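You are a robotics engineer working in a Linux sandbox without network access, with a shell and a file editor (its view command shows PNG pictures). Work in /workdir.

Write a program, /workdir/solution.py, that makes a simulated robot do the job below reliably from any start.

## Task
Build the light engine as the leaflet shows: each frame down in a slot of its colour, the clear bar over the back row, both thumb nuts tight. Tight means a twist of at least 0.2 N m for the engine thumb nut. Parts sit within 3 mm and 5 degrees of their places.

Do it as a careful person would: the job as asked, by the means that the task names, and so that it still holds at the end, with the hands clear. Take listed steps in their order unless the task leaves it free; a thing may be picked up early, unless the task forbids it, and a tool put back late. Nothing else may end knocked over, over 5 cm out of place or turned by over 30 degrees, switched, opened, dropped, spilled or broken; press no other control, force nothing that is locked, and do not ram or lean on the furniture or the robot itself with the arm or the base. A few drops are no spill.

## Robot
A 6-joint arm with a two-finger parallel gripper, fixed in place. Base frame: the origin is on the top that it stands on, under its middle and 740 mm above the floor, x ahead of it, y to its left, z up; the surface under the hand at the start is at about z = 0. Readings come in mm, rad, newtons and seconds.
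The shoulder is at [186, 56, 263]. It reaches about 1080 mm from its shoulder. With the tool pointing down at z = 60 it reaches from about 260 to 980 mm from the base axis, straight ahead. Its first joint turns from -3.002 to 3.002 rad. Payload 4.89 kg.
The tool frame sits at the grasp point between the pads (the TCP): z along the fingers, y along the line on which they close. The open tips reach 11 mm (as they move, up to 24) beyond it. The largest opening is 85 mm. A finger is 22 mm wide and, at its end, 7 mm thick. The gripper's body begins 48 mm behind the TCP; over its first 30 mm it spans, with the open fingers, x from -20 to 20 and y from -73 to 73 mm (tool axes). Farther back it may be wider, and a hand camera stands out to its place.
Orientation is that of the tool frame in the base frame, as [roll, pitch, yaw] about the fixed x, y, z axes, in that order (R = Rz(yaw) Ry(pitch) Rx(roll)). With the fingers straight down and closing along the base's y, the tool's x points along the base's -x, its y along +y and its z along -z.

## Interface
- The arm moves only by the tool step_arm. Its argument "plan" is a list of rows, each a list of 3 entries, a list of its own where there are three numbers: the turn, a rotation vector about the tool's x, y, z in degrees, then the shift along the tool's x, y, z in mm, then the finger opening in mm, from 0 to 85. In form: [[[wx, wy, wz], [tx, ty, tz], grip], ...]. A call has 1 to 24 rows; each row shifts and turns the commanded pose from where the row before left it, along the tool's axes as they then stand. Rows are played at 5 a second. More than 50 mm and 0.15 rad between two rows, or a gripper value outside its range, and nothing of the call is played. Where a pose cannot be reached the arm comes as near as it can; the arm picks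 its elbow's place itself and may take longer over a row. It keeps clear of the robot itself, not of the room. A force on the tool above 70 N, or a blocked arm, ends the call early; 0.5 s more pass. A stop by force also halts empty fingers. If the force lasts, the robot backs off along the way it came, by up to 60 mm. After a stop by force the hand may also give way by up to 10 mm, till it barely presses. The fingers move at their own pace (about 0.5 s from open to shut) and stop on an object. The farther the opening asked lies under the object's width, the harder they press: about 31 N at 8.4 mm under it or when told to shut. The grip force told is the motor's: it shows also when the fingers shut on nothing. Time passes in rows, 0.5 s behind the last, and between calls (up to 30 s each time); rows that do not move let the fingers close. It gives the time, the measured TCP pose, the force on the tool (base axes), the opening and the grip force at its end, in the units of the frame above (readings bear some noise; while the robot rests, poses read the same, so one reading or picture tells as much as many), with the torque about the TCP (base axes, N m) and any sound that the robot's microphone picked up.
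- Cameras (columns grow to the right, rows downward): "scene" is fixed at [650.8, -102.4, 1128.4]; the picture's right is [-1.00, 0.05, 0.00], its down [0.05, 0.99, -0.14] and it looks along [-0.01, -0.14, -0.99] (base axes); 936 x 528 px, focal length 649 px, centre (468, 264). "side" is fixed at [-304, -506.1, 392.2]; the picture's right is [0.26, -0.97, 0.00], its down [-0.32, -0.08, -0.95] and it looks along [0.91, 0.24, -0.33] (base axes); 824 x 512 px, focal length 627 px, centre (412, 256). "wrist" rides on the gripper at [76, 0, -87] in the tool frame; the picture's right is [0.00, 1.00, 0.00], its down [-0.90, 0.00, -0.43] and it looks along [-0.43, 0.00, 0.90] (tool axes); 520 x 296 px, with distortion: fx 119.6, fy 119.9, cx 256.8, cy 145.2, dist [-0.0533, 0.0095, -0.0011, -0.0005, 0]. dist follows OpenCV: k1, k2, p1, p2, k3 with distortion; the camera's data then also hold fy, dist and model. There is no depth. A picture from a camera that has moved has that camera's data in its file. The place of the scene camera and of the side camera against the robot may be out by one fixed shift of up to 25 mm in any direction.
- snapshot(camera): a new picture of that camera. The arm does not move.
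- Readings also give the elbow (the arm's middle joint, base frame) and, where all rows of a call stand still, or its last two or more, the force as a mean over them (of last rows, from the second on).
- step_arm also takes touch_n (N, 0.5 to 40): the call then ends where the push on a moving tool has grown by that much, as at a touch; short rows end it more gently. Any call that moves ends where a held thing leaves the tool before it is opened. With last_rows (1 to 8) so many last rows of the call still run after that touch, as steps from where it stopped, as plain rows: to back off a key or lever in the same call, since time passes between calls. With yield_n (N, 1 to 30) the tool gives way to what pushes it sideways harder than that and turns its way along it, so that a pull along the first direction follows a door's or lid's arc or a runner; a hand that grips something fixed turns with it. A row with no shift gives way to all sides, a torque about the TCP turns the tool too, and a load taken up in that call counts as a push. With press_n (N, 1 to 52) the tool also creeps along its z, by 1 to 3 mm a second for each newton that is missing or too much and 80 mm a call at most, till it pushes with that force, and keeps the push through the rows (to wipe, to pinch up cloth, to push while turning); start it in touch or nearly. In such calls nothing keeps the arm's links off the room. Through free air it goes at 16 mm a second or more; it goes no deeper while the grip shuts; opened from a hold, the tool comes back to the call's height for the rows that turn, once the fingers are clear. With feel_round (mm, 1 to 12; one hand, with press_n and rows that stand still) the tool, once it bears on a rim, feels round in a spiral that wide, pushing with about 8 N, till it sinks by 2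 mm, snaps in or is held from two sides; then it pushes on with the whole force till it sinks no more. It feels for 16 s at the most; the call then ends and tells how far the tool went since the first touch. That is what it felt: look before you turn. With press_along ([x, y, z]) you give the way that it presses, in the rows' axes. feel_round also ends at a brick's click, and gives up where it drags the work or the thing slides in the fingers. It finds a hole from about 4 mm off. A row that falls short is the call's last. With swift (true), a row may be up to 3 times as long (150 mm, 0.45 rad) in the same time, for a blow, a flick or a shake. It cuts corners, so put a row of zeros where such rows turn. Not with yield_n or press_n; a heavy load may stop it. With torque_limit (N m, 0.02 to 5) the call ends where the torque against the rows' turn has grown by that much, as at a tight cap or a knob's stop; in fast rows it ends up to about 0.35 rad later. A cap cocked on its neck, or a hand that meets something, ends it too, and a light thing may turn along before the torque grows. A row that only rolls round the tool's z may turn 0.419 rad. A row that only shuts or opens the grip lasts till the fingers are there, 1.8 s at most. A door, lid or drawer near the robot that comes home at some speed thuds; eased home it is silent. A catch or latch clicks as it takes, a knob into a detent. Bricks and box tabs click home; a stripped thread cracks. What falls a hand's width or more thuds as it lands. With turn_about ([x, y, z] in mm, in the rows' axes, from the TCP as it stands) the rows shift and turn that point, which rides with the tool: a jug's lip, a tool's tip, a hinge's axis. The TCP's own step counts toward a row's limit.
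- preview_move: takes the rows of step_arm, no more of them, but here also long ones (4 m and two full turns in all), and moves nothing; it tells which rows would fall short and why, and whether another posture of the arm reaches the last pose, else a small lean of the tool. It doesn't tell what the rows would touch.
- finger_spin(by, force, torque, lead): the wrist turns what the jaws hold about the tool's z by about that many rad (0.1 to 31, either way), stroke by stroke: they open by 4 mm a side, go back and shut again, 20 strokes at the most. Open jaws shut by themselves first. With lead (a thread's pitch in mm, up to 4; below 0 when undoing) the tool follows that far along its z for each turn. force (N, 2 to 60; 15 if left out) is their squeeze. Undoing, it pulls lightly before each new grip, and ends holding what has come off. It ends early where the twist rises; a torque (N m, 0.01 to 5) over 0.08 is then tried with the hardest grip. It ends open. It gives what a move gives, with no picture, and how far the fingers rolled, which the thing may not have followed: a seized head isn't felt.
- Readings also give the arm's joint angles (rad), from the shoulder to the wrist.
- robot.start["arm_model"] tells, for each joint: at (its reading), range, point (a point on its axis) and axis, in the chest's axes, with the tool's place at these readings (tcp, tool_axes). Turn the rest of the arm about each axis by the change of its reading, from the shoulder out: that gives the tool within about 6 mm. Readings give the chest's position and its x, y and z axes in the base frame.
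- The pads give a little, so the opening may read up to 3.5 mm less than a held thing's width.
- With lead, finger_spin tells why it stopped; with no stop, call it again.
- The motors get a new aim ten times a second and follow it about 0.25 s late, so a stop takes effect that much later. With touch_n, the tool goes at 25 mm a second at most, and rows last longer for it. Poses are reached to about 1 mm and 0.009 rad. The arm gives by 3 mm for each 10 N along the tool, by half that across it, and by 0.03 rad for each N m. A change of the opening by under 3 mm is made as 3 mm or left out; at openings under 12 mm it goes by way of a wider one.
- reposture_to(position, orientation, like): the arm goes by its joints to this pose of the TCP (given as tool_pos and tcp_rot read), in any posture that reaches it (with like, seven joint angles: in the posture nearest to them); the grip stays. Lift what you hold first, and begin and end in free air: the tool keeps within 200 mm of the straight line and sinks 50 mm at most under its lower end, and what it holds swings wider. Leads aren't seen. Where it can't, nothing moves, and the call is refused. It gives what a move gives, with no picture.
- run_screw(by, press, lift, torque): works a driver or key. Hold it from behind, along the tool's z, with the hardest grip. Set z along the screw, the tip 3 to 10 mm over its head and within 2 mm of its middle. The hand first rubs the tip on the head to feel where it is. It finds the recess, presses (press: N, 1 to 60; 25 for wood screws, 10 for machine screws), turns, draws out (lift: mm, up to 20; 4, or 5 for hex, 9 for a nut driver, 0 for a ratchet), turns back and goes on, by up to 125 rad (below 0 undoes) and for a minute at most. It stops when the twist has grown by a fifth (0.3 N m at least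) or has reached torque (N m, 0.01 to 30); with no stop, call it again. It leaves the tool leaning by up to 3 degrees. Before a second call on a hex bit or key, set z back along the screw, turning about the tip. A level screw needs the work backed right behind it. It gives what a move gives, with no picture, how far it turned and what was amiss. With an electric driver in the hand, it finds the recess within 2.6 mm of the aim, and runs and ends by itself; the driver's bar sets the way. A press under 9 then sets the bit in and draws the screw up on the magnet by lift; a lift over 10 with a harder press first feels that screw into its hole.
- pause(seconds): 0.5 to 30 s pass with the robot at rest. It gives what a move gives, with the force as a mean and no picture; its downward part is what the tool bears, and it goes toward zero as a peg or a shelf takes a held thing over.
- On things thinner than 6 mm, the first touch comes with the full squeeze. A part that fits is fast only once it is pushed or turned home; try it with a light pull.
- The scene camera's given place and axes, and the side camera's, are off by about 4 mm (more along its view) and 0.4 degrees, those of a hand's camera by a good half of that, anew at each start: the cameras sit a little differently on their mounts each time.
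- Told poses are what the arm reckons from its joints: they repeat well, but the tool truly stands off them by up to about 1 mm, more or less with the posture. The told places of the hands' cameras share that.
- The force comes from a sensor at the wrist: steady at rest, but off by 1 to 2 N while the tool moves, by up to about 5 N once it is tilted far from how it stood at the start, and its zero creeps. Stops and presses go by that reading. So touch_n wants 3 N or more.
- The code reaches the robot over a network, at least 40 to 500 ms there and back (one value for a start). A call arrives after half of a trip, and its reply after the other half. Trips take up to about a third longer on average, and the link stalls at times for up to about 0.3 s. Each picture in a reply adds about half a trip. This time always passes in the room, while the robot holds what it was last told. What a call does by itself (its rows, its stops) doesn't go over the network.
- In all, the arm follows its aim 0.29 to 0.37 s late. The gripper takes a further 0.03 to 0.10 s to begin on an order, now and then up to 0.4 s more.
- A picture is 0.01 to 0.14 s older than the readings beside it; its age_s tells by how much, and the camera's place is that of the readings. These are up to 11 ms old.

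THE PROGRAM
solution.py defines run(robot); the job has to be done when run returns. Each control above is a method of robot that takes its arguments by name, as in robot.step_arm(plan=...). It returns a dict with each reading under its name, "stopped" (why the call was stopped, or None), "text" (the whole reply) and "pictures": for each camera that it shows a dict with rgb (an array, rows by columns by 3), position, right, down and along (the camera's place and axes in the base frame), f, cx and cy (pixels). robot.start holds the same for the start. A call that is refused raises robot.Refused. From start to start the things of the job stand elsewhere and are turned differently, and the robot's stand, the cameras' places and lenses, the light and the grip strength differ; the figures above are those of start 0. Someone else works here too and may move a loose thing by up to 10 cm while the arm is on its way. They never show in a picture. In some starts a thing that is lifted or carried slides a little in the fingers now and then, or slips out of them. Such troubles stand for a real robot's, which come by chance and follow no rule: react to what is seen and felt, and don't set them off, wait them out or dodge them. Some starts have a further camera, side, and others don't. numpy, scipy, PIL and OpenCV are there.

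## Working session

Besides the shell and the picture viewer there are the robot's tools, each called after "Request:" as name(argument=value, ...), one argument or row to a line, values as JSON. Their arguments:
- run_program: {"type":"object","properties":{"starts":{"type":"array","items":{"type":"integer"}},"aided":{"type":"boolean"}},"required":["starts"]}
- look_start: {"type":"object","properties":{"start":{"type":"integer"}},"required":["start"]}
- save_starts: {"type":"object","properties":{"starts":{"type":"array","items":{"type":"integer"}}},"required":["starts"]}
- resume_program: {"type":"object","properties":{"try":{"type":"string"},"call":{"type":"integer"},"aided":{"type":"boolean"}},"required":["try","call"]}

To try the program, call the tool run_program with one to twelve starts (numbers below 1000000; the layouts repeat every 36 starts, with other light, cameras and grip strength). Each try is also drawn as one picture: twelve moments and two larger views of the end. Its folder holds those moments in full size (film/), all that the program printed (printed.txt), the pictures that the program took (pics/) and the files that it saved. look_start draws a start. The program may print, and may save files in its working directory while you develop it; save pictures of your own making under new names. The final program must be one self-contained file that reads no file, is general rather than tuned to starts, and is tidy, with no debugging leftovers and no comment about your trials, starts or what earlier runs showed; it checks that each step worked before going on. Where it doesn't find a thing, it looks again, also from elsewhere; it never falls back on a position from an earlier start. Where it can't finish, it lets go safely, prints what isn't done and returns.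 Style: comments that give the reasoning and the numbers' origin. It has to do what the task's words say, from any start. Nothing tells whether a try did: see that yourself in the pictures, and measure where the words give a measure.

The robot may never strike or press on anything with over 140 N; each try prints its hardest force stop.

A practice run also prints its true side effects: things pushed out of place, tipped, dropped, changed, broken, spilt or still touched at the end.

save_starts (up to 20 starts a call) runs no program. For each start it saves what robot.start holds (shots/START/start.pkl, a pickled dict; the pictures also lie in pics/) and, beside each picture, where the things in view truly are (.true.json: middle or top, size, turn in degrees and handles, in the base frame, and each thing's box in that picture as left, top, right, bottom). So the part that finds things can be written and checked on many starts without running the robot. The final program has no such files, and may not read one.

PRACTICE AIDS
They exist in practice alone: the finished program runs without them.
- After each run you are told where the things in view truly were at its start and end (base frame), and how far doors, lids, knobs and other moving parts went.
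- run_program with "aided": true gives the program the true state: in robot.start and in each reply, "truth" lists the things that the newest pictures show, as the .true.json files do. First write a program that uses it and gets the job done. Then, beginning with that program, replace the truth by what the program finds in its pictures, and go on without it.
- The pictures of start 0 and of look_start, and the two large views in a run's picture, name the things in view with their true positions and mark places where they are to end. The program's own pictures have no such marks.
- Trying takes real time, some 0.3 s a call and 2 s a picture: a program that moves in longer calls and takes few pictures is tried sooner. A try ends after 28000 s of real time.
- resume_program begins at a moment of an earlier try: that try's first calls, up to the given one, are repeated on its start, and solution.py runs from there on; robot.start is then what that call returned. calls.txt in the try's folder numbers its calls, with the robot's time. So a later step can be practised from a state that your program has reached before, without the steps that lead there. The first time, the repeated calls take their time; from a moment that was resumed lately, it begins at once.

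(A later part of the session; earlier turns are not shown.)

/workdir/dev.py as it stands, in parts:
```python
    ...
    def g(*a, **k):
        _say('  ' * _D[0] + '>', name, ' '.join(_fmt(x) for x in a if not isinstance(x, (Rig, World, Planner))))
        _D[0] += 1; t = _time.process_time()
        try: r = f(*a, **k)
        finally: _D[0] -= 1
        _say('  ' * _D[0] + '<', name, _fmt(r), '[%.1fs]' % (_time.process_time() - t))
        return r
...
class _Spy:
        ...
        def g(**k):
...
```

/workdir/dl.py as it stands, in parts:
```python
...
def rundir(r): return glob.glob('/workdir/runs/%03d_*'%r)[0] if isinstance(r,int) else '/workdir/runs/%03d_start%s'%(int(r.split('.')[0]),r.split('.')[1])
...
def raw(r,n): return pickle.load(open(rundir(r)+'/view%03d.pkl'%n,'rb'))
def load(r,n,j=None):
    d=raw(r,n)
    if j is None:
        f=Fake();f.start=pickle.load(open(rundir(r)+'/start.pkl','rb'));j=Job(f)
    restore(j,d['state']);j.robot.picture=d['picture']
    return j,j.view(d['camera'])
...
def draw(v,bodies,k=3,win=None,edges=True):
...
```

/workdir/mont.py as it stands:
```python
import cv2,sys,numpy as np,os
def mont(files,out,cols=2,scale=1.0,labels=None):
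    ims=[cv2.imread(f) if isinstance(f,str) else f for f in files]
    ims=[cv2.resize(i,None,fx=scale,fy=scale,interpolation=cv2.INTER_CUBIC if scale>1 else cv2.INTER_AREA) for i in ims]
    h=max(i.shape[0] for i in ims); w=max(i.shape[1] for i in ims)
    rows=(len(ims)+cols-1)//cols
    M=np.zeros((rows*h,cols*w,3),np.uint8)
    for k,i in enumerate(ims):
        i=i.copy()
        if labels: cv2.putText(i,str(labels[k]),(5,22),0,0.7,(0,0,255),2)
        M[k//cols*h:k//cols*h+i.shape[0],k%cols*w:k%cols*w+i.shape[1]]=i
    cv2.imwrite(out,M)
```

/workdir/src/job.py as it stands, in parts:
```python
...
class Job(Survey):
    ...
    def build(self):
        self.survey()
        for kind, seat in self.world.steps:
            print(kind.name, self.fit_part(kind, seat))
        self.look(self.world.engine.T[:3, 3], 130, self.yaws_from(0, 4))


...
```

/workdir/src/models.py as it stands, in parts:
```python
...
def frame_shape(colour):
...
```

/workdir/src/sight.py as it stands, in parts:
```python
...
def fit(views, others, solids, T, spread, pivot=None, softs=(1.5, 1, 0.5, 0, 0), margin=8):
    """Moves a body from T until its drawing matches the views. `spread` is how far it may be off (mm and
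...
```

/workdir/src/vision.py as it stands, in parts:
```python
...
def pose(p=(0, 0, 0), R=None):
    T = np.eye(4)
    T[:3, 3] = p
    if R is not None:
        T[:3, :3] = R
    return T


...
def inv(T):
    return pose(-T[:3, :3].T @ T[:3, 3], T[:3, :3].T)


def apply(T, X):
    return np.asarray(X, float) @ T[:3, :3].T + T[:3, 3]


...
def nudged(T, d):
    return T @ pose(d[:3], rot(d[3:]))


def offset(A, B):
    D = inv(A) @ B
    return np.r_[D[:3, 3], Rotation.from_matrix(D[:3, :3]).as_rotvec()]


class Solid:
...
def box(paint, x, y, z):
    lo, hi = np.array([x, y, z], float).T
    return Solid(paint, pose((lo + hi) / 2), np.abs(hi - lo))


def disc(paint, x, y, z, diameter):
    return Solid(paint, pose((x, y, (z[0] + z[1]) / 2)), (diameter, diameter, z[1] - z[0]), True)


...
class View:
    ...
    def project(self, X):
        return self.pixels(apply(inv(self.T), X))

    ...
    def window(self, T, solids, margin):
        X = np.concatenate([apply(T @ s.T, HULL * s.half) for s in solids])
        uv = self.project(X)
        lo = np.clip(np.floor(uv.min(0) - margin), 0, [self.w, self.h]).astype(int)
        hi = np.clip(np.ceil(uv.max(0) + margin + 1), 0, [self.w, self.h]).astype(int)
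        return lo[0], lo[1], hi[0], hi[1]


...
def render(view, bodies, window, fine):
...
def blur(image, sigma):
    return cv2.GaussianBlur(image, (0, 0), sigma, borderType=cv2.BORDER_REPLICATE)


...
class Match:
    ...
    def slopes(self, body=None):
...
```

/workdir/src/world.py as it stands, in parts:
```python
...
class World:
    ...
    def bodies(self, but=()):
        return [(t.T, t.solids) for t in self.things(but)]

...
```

View /workdir/v/a.png

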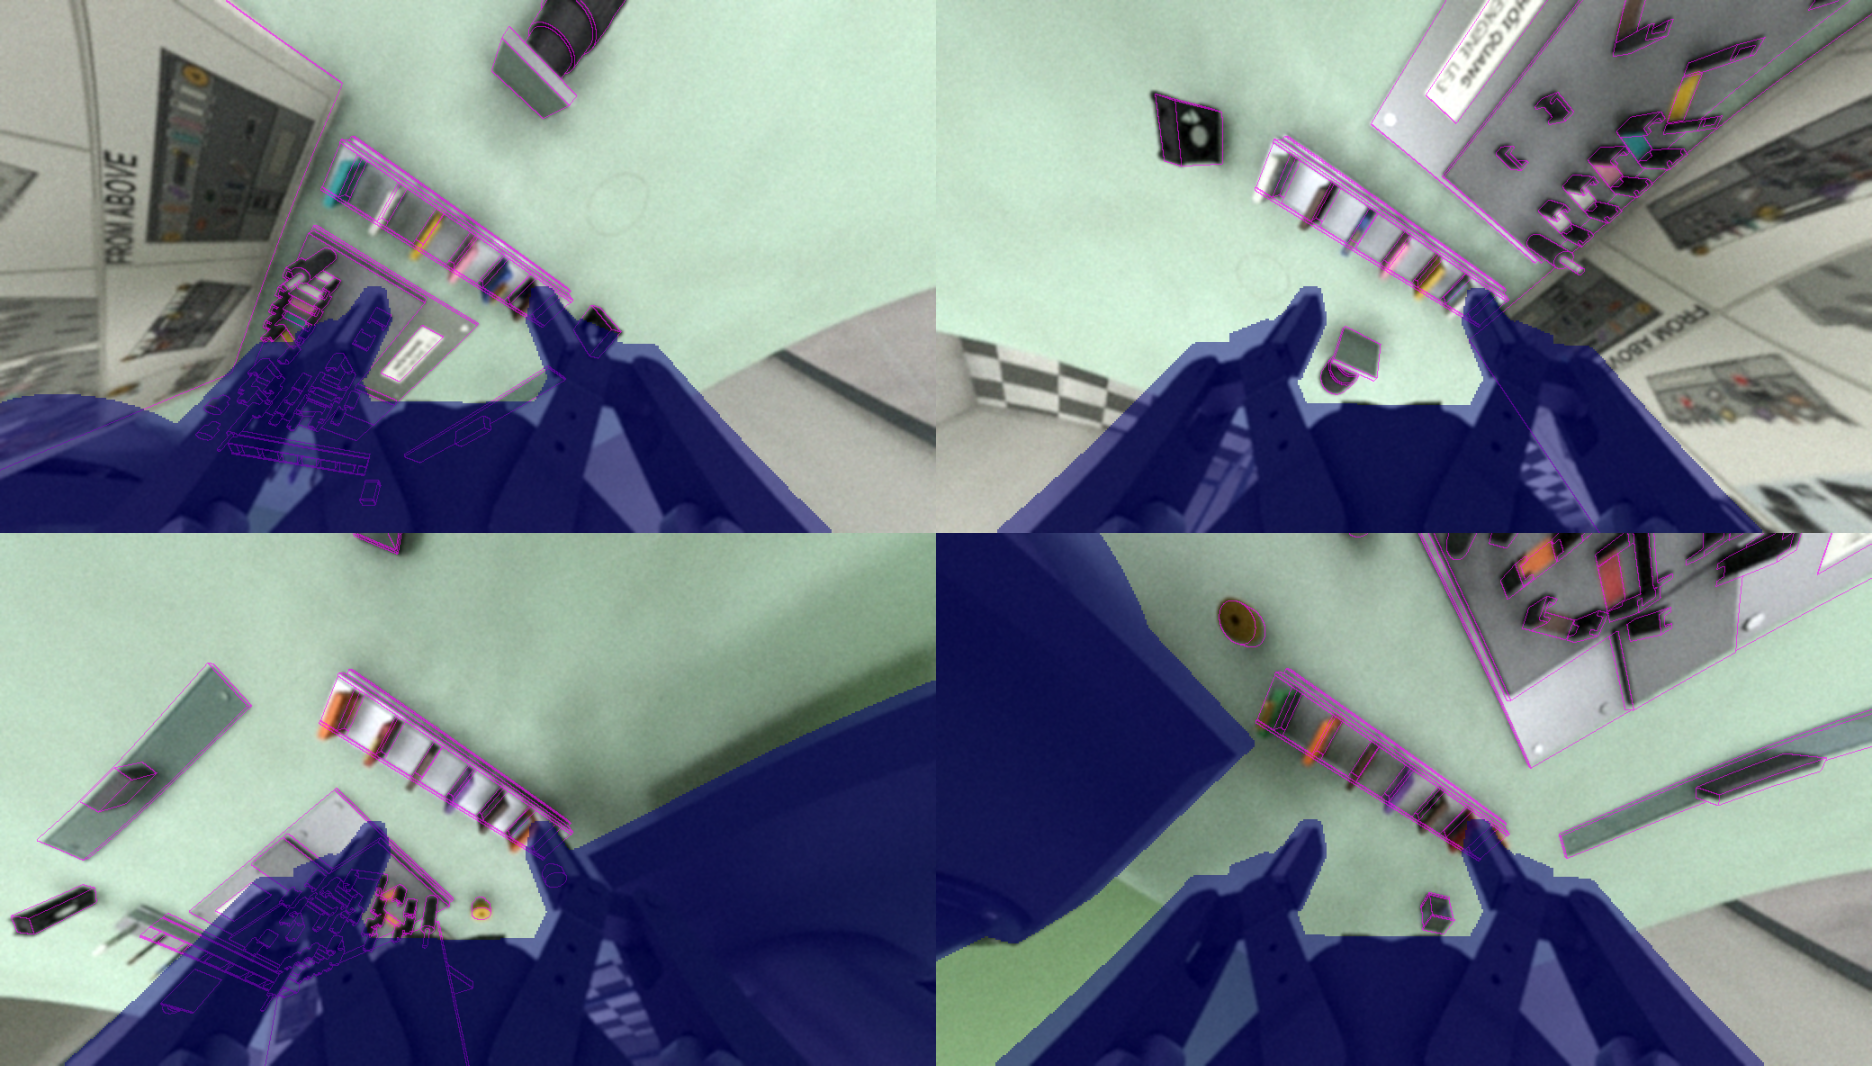

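```bash
cd /workdir && f(){ awk -v n="$2" -v k="$3" '/> fit_part/{on=($3==n && ++c==k)} on' runs/021_start$1/log.txt | grep -vE "transfer|spot|aim " | sed 's/  */ /g; s/stopped in row//; s/the force on the tool changed.*/TOUCH/; s/{.touch_n.: \(.\)}/T\1/' | cut -c1-150 | sed -n "$4"; echo; }; f 0 nut 2 '3,32p'; f 25 bar 1 '4,36p'; f 9 fan 1 '1,22p'; declare -f f > f.sh
```

```text
 #320 VIEW 69 wrist
 > settle <nut (794.4 -204.7 0.0 y-2.0 u0.0)> View
 < settle [True 0.94 (794.8 -205.1 0.0 y-1.9 u0.0)] [0.1s]
 > pick <nut (794.8 -205.1 0.0 y-1.9 u0.0)> Move(w25 (794.8 -205.1 29.9 y-151.9 u0.0) o39 -> (436.3 -456.3 92.9 y-179.8 u0.0) o39 True)
 #321 step rows1 t715 (794.8 -204.9 82.7 y-152.1 u0.1) F [-0.7 0. -0.7] w38.8 
 #322 step T5 rows14 t719 (795.0 -205.0 29.4 y-152.1 u0.1) F [-0.6 0.1 -0.2] w38.8 
 #323 step rows1 t721 (795.0 -205.0 29.6 y-152.1 u0.1) F [-0.7 0. 0. ] w24.0 
 #324 step rows6 t723 (794.8 -205.2 73.8 y-152.1 u0.1) F [-0.9 -0.2 -1.4] w24.0 
 < pick True [0.0s]
 > insert Move(w25 (794.8 -205.1 29.9 y-151.9 u0.0) o39 -> (436.3 -456.3 92.9 y-179.8 u0.0) o39 True) (164.0 76.0 63.0 y0.0 u0.0)
 #325 step rows2 t725 (794.9 -205.0 104.4 y-152.1 u0.1) F [-0.4 0.3 -1.7] w24.0 
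 #326 step rows17 t729 (437.1 -456.7 111.2 y-179.8 u0.4) F [-0.7 0.6 -1.2] w24.0 
 #327 VIEW 70 wrist
 SEEN [ 0.6 0.1 0.3 -0. -0. -0. ] [ 0.4 0. 0.9 -0. -0.4 0. ]
 #328 step rows1 t732 (436.1 -456.6 110.7 y-179.8 u0.5) F [-0.6 0.3 -0.9] w24.0 
 #329 step T6 rows1 t733 (435.2 -456.4 107.3 y-179.8 u0.5) F [-0.8 0.7 -0.8] w24.0 
 #330 step T8 rows12 t736 (435.1 -456.4 99.0 y-179.8 u0.4) F [-1.1 0.8 0.5] w24.0 STOP  10: TOUCH
 #331 step T8 rows7 t738 (435.2 -456.5 99.0 y-179.8 u0.4) F [-0.8 0.7 0.5] w24.0 STOP  5: TOUCH
 #332 step rows3 t740 (434.9 -456.1 112.2 y-179.8 u0.5) F [-0.4 0.3 -1.2] w24.0 
 #333 VIEW 71 wrist
 SEEN [ 0.4 0.1 0.3 -0. -0. 0. ] [ 0.3 0. 0.2 -0. 0. -0. ]
 #334 step rows1 t742 (435.0 -456.0 113.1 y-179.8 u0.3) F [-0.7 0.4 -1.2] w24.0 
 #335 step T6 rows2 t743 (434.9 -457.0 106.6 y-179.8 u0.3) F [-1.2 0. -0.9] w24.0 
 #336 step T8 rows12 t746 (434.9 -457.2 98.9 y-179.8 u0.3) F [-0.1 0.1 0.5] w24.0 STOP  9: TOUCH
 #337 step T8 rows7 t748 (434.9 -457.3 98.9 y-179.8 u0.3) F [0. 0.2 0.6] w24.0 STOP  4: TOUCH
 #338 step rows3 t750 (435.0 -456.9 113.1 y-179.8 u0.2) F [-0.5 0.2 -0.7] w24.0 
 #339 VIEW 72 wrist
 SEEN [ 0.5 0.1 0.3 -0. -0. 0. ] [ 0.5 0. 0.4 -0. 0.1 0. ]
 #340 step rows1 t752 (436.8 -456.1 113.0 y-179.8 u0.4) F [-0.8 0.1 -1.2] w24.0 
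 #341 step T6 rows2 t753 (438.0 -456.2 106.6 y-179.8 u0.4) F [-1. 0.7 -0.9] w24.0 

 > settle <bar (585.7 -169.4 0.0 y171.0 u0.0)> View
 < settle [True 0.92 (588.1 -167.2 -0.0 y171.7 u0.0)] [0.1s]
 > pick <bar (588.1 -167.2 -0.0 y171.7 u0.0)> Move(w14 (588.1 -167.2 30.3 y171.7 u0.0) o28 -> (600.0 -456.0 82.8 y179.8 u0.0) o28 True)
 #343 step rows1 t632 (587.5 -167.4 83.2 y171.4 u0.3) F [0.5 0.2 0.6] w27.9 
 #344 step rows1 t632 (589.0 -167.0 83.6 y171.9 u0.2) F [-0.2 -0.4 0. ] w27.9 
 #345 step rows1 t634 (589.0 -167.1 83.6 y171.9 u0.2) F [-0.3 -0.5 0.3] w27.9 
 #346 step rows1 t635 (587.2 -166.7 83.6 y171.9 u0.2) F [-0.4 -0.7 0.7] w27.6 
 #347 step T5 rows14 t638 (587.7 -167.0 31.0 y171.9 u0.2) F [-0.2 -0.1 1.2] w27.6 
 #348 step rows1 t640 (587.7 -167.0 31.0 y171.9 u0.2) F [-0.1 0. 0.9] w14.1 
 #349 step rows6 t642 (588.3 -167.4 75.8 y171.9 u0.2) F [ 0.2 -0.4 -1.3] w14.1 
 < pick True [0.0s]
 > insert Move(w14 (588.1 -167.2 30.3 y171.7 u0.0) o28 -> (600.0 -456.0 82.8 y179.8 u0.0) o28 True) (0.0 76.0 52.5 y0.0 u0.0)
 #350 step rows2 t643 (588.5 -167.3 105.6 y171.9 u0.2) F [ 0.5 -0.2 -0.7] w14.1 
 #351 step rows11 t646 (598.7 -456.0 110.8 y179.8 u0.1) F [ 0.4 0.5 -0.5] w14.1 
 #352 VIEW 64 wrist
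 SEEN [-0.2 0.1 0.1 -0. 0. 0.2] [ 0.2 0.2 3.4 -0.1 -0.3 0.3]
 #353 step rows1 t648 (600.1 -456.2 111.2 y179.8 u0.1) F [ 0.1 0.7 -0.2] w14.1 
 #354 step T6 rows1 t649 (600.1 -456.2 107.7 y179.8 u0.1) F [ 0.1 0.3 -0.2] w14.1 
 #355 step T8 rows19 t652 (600.3 -456.6 100.6 y179.8 u0.2) F [-1. 0.4 5. ] w14.1 STOP  10: TOUCH
 #356 step T8 rows14 t653 (600.3 -456.6 100.6 y179.8 u0.1) F [ 0.6 -0.7 1.5] w14.1 STOP  4: TOUCH
 #357 step rows3 t655 (600.2 -456.3 114.4 y179.8 u0.1) F [ 0.2 -0.1 -0.8] w14.1 
 #358 VIEW 65 wrist
 SEEN [-0.1 0. 0.2 -0. 0. 0.1] [ 0.2 0.3 4. -0.1 -0.4 0.4]
 #359 step rows1 t657 (598.9 -455.6 113.9 y179.8 u0.1) F [ 0.6 -0.6 -1. ] w14.1 
 #360 step T6 rows2 t658 (598.0 -456.2 108.2 y179.8 u0.1) F [0.4 0.2 0.5] w14.1 
 #361 step T8 rows19 t661 (597.8 -456.3 100.5 y179.8 u0.1) F [ 0. -0.3 1.1] w14.1 STOP  10: TOUCH
 #362 step T8 rows14 t662 (597.8 -456.2 100.4 y179.8 u0.1) F [ 0.3 -0.1 1.5] w14.1 STOP  4: TOUCH
 #363 step rows3 t664 (597.6 -456.0 113.9 y179.8 u0.1) F [ 0.4 -0.2 -0.8] w14.1 
 #364 VIEW 66 wrist
 SEEN [-0.2 -0. 0.2 -0. 0. 0.2] [ 0.1 0.3 3.9 -0.1 -0.4 0.4]
 #365 step rows1 t666 (602.1 -455.4 114.2 y179.8 u0.1) F [-0.1 0.1 -0.9] w14.1 
 #366 step T6 rows2 t667 (601.0 -455.8 107.7 y179.8 u0.1) F [ 0.2 -0.4 -0.2] w14.1 
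 #367 step T8 rows18 t670 (601.4 -456.2 100.4 y179.8 u0.1) F [ 0.2 -0.3 0.9] w14.1 STOP  10: TOUCH

 > fit_part fan (113.0 0.0 12.0 y0.0 u0.0)
 #281 step rows8 t596 (1002.0 -368.7 95.0 y-41.1 u29.9) F [-0.5 -0.1 -0.5] w54.0 
 #282 VIEW 60 wrist
 > settle <fan (1008.0 -371.9 0.0 y49.0 u0.0)> View
 < settle [True 0.81 (1007.6 -370.3 0.0 y50.2 u0.0)] [0.1s]
 > pick <fan (1007.6 -370.3 0.0 y50.2 u0.0)> Move(w40 (1002.6 -366.2 49.4 y-39.8 u30.0) o54 -> (661.6 -263.7 61.4 y-90.2 u30.0) o54 True)
 #283 step rows1 t601 (1002.3 -366.9 94.2 y-40.1 u30.0) F [ 0.8 0. -1.1] w54.0 
 #284 step rows1 t603 (1002.5 -365.1 94.4 y-39.6 u30.0) F [ 0.4 -0.2 -0.7] w54.0 
 #285 step rows1 t604 (1002.2 -366.3 94.3 y-39.6 u30.0) F [ 0.2 -0.4 -0.7] w54.0 
 #286 step T5 rows12 t607 (1002.8 -366.5 49.0 y-39.6 u30.0) F [ 0.1 -0.4 -0.5] w54.0 
 #287 step rows1 t610 (1002.8 -366.6 49.0 y-39.6 u30.0) F [ 0.3 -0.3 -0.5] w40.0 
 #288 step rows6 t612 (1002.7 -366.5 93.8 y-39.6 u30.0) F [ 0.3 -0.4 -1. ] w40.0 
 < pick True [0.0s]
 > insert Move(w40 (1002.6 -366.2 49.4 y-39.8 u30.0) o54 -> (661.6 -263.7 61.4 y-90.2 u30.0) o54 True) (113.0 0.0 12.0 y0.0 u0.0)
 < insert False [0.2s]
 #289 step rows1 t614 (1002.7 -366.6 93.9 y-39.6 u30.0) F [ 0.1 -0.2 -1. ] w40.0 
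 #290 VIEW 61 wrist
 #291 VIEW 62 scene
 #292 step rows2 t617 (972.8 -342.6 103.4 y-39.6 u20.3) F [ 0. 0. -0.6] w40.0 
 #293 VIEW 63 wrist
 #294 step rows24 t624 (978.9 -305.1 97.3 y138.8 u37.3) F [ 0.4 0.1 -0.3] w40.0 
 #295 step rows3 t625 (978.5 -301.3 100.0 y110.2 u40.0) F [ 0. 0. -0.4] w40.0 
```

```bash
cd /workdir && . ./f.sh; f 12 prism 1 '8,40p' | grep -E "VIEW|STOP"; f 9 blue 1 '8,40p' | grep -E "VIEW|STOP"; cat > sz.py <<'EOF'
from dl import *
# sz.py run x y z halfsize views...
r=sys.argv[1];p=np.array(sys.argv[2:5],float);h=float(sys.argv[5]);ims=[]
for n in map(int,sys.argv[6:]):
    j,v=load(r,n);win=v.window(pose(p),[Solid('a',pose(),(2*h,2*h,h))],2)
    s=max(win[2]-win[0],win[3]-win[1]);c=np.array(win).reshape(2,2).mean(0)
    ims.append(cv2.resize(cv2.getRectSubPix(np.clip(v.rgb,0,255),(int(s),int(s)),tuple(c)).astype(np.uint8)[:,:,::-1],(400,400),interpolation=cv2.INTER_CUBIC))
mont(ims,sys.argv[0] and __import__('os').environ.get('OUT','v/a.png'),min(4,len(ims)),1)
EOF
export OMP_NUM_THREADS=1 OPENBLAS_NUM_THREADS=1; python3 sz.py 21.12 280 -500 15 35 11 13 14 15;  OUT=v/b.png python3 sz.py 21.9 695 -354 7 45 $(f 9 blue 1 '8,40p' | grep VIEW | awk '{print $3}' | head -5 | tail -4); python3 -c "
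import cv2,numpy as np;cv2.imwrite('v/a.png',np.vstack([cv2.imread('v/a.png'),cv2.imread('v/b.png')]))"
```

```text
 #25 step rows13 t72 (260.9 -441.9 95.1 y54.5 u0.1) F [ 0. 0.1 -0.3] w0.0 STOP  5: the held thing left the tool; the commanded pose is 
 #27 VIEW 11 wrist
 #28 VIEW 12 scene
 #30 VIEW 13 wrist
 #32 VIEW 14 wrist
 #35 VIEW 15 wrist
 #38 VIEW 16 wrist
 #39 VIEW 17 scene
 #76 step rows12 t185 (651.3 -291.7 110.3 y42.1 u0.1) F [-0.2 -0.2 0.6] w0.0 STOP  7: the held thing left the tool; the commanded pose is 
 #78 VIEW 20 wrist
 #79 VIEW 21 scene
 #80 VIEW 22 wrist
 #83 VIEW 23 wrist
 #85 VIEW 24 wrist
 #87 VIEW 25 wrist
 #88 VIEW 26 scene
```

View /workdir/v/a.png

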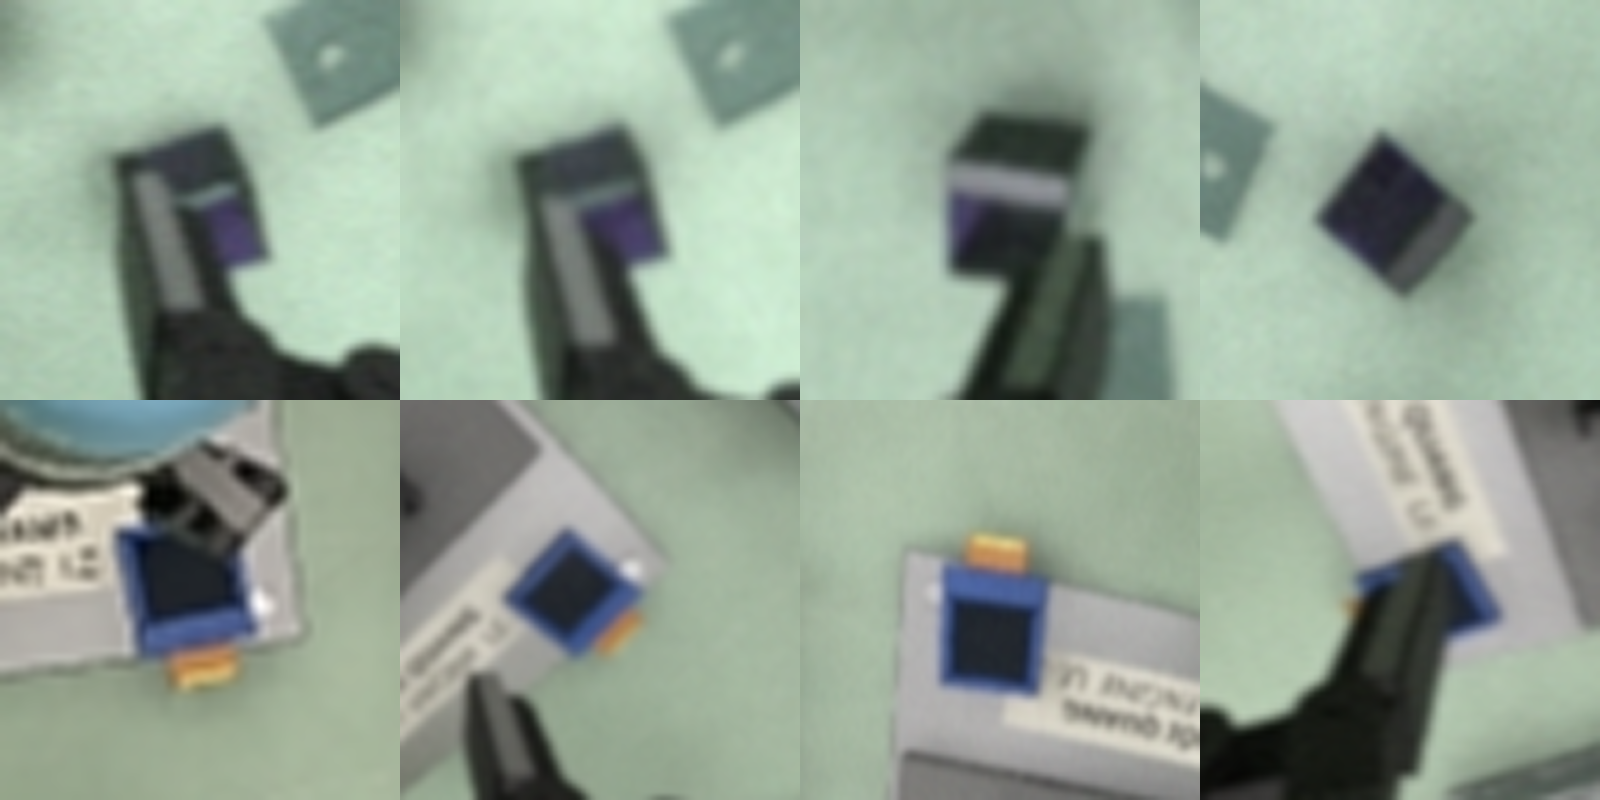

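```bash
cd /workdir && cat > t21.py <<'EOF'
from dl import *
import os
def inhand(runs):
    out={}
    for r in runs:
        seen=set()
        for f in sorted(glob.glob(rundir(r)+'/view*.pkl')):
            n=int(f[-7:-4]);d=raw(r,n);st=d['state']
            if st['held'] is not None and st['held'] not in seen and d['camera']=='wrist':
                seen.add(st['held']);out.setdefault(W.parts[st['held']].name,[]).append((r,n))
    return out
W=World()
RUNS=['20.7']+['21.%d'%s for s in (0,3,14,12,25,9)]
if __name__=='__main__':
    H=inhand(RUNS);pickle.dump(H,open('inhand.pkl','wb'));ims=[]
    for name in ('prism','fan','lens','nut','red','yellow'):
        for r,n in H[name][:4]:
            j,v=load(r,n);T=j.arm.T@inv(j.G);c=v.project(apply(T,j.held.kind.centre)).astype(int);s=36 if name!='nut' else 20
            win=(c[0]-s,c[1]-s,c[0]+s,c[1]+s)
            ims.append(cv2.resize(draw(v,[(T,j.held.solids)],6,win,edges=len(ims)%2),(320,320)))
    mont(ims,'v/a.png',6,1)
EOF
export OMP_NUM_THREADS=1 OPENBLAS_NUM_THREADS=1; python3 t21.py; cat shapefit.py | head -50
```

```text
from model0 import *
import multiprocessing as mp
cv2.setNumThreads(1)
def pred_with(M,bodies):
    lab,dep,faces,_=render(M.view,bodies,M.window,M.fine)
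    idx={f:i for i,f in enumerate(M.faces)}
    mapi=np.array([idx.get(f,idx.get((f[0],f[1],2),0)) for f in faces]); lab=mapi[lab]
    h,w=M.weight.shape
    ch=lab!=M.label
    a,b,cell=M.label[ch],lab[ch],M.cell[ch]
    jump=M.colours[b]-M.colours[a]
    for k,sh in M.shade.items(): jump+=((b==k)*1.0-(a==k))[:,None]*sh.reshape(-1,3)[cell]
    d=np.stack([np.bincount(cell,jump[:,c],h*w) for c in range(3)],1).reshape(h,w,3).astype(np.float32)/M.fine**2
    return blur(d,M.sigma)
def view_system(args):
    v,T,build,p,keys,sharp,soft,win=args
    S=build(p); win=win or v.window(T,S,5)
    M=Match(v,[(T,S)],win,3,soft,sharp)
    cols=[]
    for k in keys:
        q=dict(p);q[k]+=0.6;r=dict(p);r[k]-=0.6
        cols.append(((pred_with(M,[(T,build(q))])-pred_with(M,[(T,build(r))]))/1.2).ravel())
    J=np.c_[np.array(cols).T,M.slopes().transpose(0,1,3,2).reshape(-1,6)].astype(float)
    Jw=J*np.repeat(M.weight.ravel(),3)[:,None]/900
    return Jw.T@J,Jw.T@M.miss.ravel(),float(np.sqrt((M.miss**2*M.weight[...,None]).mean()))
def shapefit(views,build,p,keys,iters,priors=None,soft=0.5):
    # views: list of dict(v,T,sharp,prior(6) or None)
    n=len(keys)
    for it in range(iters):
        with mp.Pool(2) as pool: R=pool.map(view_system,[(w['v'],w['T'],build,p,keys,w['sharp'],soft,w.get('win')) for w in views],1)
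        N=n+6*len(views);H=np.zeros((N,N));g=np.zeros(N)
        for i,(h,gg,e) in enumerate(R):
            ix=np.r_[np.arange(n),n+6*i+np.arange(6)];H[np.ix_(ix,ix)]+=h;g[ix]+=gg
            H[ix[n:],ix[n:]]+=views[i].get('damp',[1e-3]*3+[1e3]*3)
        H[np.arange(n),np.arange(n)]+=0.3
        d=np.linalg.solve(H,g)
        for k,x in zip(keys,d): p[k]=round(p[k]+float(np.clip(x,-1.5,1.5)),2)
        for i,w in enumerate(views): w['v'].T=nudged(w['v'].T,d[n+6*i:n+6*i+6])
        print(it,np.round(np.mean([r[2] for r in R]),2),np.abs(d[:n]).max().round(2),flush=True)
    print(p)
    return p
```

View /workdir/v/a.png

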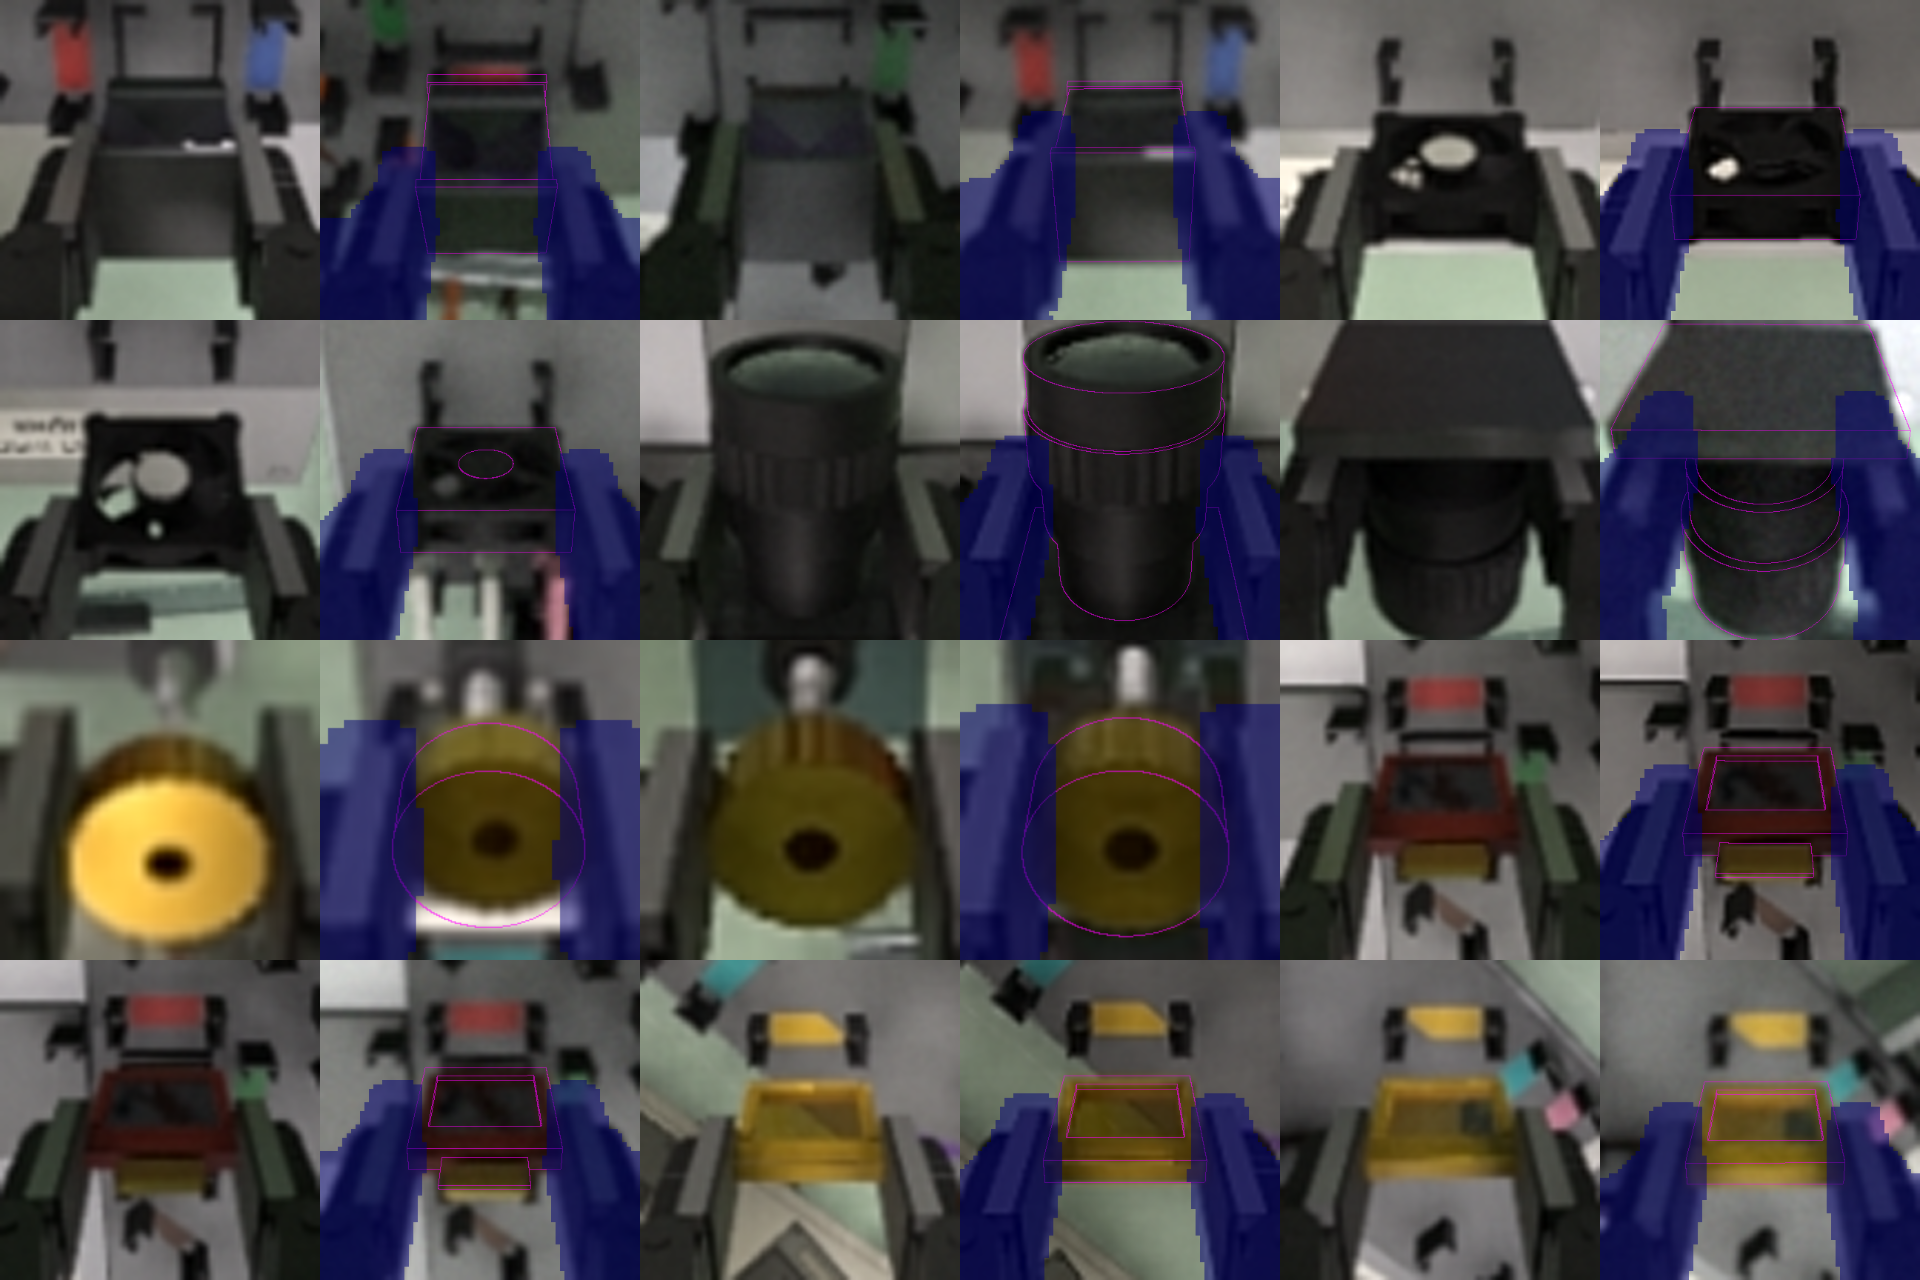

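```bash
cd /workdir && cat > t22.py <<'EOF'
from t21 import *
import multiprocessing as mp
def pred_with(M,bodies):
    lab,dep,faces,_=render(M.view,bodies,M.window,M.fine)
    idx={f:i for i,f in enumerate(M.faces)}
    mapi=np.array([idx.get(f,idx.get((f[0],f[1],2),0)) for f in faces]); lab=mapi[lab]
    h,w=M.weight.shape;ch=lab!=M.label
    a,b,cell=M.label[ch],lab[ch],M.cell[ch]
    jump=M.colours[b]-M.colours[a]
    for k,sh in M.shade.items(): jump+=((b==k)*1.0-(a==k))[:,None]*sh.reshape(-1,3)[cell]
    d=np.stack([np.bincount(cell,jump[:,c],h*w) for c in range(3)],1).reshape(h,w,3).astype(np.float32)/M.fine**2
    return blur(d,M.sigma)
def system(a):
    i,T,name,p,keys=a;v,others=VIEWS[i][:2];build=B[name][0]
    S=build(p);M=Match(v,[(T,S)]+others,v.window(T,S,5),3,0.3);cols=[]
    for k in keys:
        q=dict(p);q[k]+=0.6;r=dict(p);r[k]-=0.6
        cols.append(((pred_with(M,[(T,build(q))]+others)-pred_with(M,[(T,build(r))]+others))/1.2).ravel())
    J=np.c_[np.array(cols).T,M.slopes(0).transpose(0,1,3,2).reshape(-1,6)].astype(float)
    Jw=J*np.repeat(M.weight.ravel(),3)[:,None]/900/9
    return Jw.T@J,Jw.T@M.miss.ravel()
def sym(a): return (-a,a)
B=dict(
 prism=(lambda p:[box('base',sym(p['wb']),sym(p['wb']),(p['z0'],p['hb'])),box('glass',sym(p['wg']),sym(p['wg']),(p['hb'],p['zc'])),box('cap',sym(p['wc']),sym(p['wc']),(p['zc'],p['top']))],dict(z0=0,wb=15,hb=6,wg=14.3,zc=32,wc=15,top=34)),
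 bar=(lambda p:[box('clear',sym(p['L']),sym(p['W']),(p['z0'],p['t'])),box('handle',sym(p['l']),sym(p['w']),(p['t'],p['h']))]+[disc('hole.',s*p['x'],0,(p['z0']-.05,p['t']+.05),p['d']) for s in (-1,1)],dict(z0=0,L=177,W=19.5,t=4,l=35,w=7,h=22,x=164,d=7)),
 nut=(lambda p:[disc('brass',0,0,(p['z1'],p['top']),p['D']),disc('brass',0,0,(0,p['z1']),p['d']),disc('hole.',0,0,(5,p['top']+.1),p['h'])],dict(z1=8,top=20,D=25,d=14,h=5)),
 fan=(lambda p:[box('black',sym(p['w']),sym(p['t']),(p['z0'],p['top']))],dict(w=20,t=6,z0=0,top=40)),
 frame=(lambda p:[box('c',sym(18),sym(3),z) for z in ((p['z0'],p['z1']),(p['z2'],p['top']))]+[box('c',(s*p['i'],s*18),sym(3),(p['z1'],p['z2'])) for s in (-1,1)]+[box('pane.',sym(p['i']),sym(1.5),(p['z1'],p['z2']))],dict(z0=0,z1=5,z2=31,top=40,i=14)),
 panel=(lambda p:frame_shape('white')+[box('ribbon',sym(p['w']),sym(p['t']),(40,p['top']))],dict(w=10,t=0.8,top=50)))
H=pickle.load(open('inhand.pkl','rb'))
for name in sys.argv[1:]:
    VIEWS=[];Ts=[]
    L={'frame':H['yellow']+H['orange'][:6]+H['teal']+H['pink'],'panel':H['red']+H['green']+H['blue']}.get(name) or H[name]
    for r,n in L:
        j,v=load(r,n);k=j.world.parts.index(j.held)
        if j.arm.width<3: continue
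        VIEWS.append((v,j.world.bodies(),j.arm.T@inv(j.G),np.array([.5,.5,.4,.4,.4,.4])/DEG));
        j,v=load(r,n-1);p=j.world.parts[k]
        if p.T is None: continue
        T=fit([v],j.world.bodies([p]),p.solids,p.T,(4,4,0,0,0,4),softs=(3,2,1,.5))[0]
        VIEWS.append((v,j.world.bodies([p]),T,np.array([3,3,.3,.05,.05,3])/DEG))
    Ts=[w[2] for w in VIEWS];p=dict(B[name][1]);keys=list(p);n=len(keys)
    for it in range(5):
        with mp.Pool(2) as pool: R=pool.map(system,[(i,T,name,p,keys) for i,T in enumerate(Ts)])
        N=n+6*len(Ts);A=np.zeros((N,N));g=np.zeros(N)
        for i,(h,gg) in enumerate(R):
            ix=np.r_[np.arange(n),n+6*i+np.arange(6)];A[np.ix_(ix,ix)]+=h;g[ix]+=gg
            A[ix[n:],ix[n:]]+=1/VIEWS[i][3]**2;g[ix[n:]]-=offset(VIEWS[i][2],Ts[i])/VIEWS[i][3]**2
        A[np.arange(n),np.arange(n)]+=0.1;d=np.linalg.solve(A,g)
        for k,x in zip(keys,d): p[k]=round(p[k]+float(np.clip(x,-1.5,1.5)),2)
        Ts=[nudged(T,d[n+6*i:n+6*i+6]) for i,T in enumerate(Ts)]
    print(name,len(Ts),p,np.sqrt(np.diag(np.linalg.inv(A)))[:n],flush=True)
EOF
export OMP_NUM_THREADS=1 OPENBLAS_NUM_THREADS=1; time python3 t22.py prism bar nut fan frame panel
```

```text
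prism 8 {'z0': 2.04, 'wb': 15.15, 'hb': 5.22, 'wg': 14.27, 'zc': 33.45, 'wc': 14.61, 'top': 34.66} [0.58 0.19 0.67 0.21 0.4  0.13 0.31]
bar 12 {'z0': -0.1, 'L': 180.97, 'W': 19.44, 't': 1.65, 'l': 34.02, 'w': 8.78, 'h': 20.74, 'x': 164.43, 'd': 5.43} [3.16 0.76 0.06 0.33 0.41 0.25 0.83 0.96 1.12]
nut 26 {'z1': 10.24, 'top': 20.06, 'D': 25.74, 'd': 9.53, 'h': 5.38} [0.36 0.24 0.14 3.01 0.14]
fan 12 {'w': 20.39, 't': 5.7, 'z0': 0.66, 'top': 41.01} [0.09 0.13 0.34 0.24]
frame 52 {'z0': 1.25, 'z1': 5.67, 'z2': 30.44, 'top': 40.09, 'i': 14.13} [0.25 0.24 0.28 0.15 0.18]
panel 36 {'w': 9.47, 't': 0.98, 'top': 50.02} [0.13 0.05 0.13]
real	0m30.077s
user	0m48.208s
sys	0m1.578s
```

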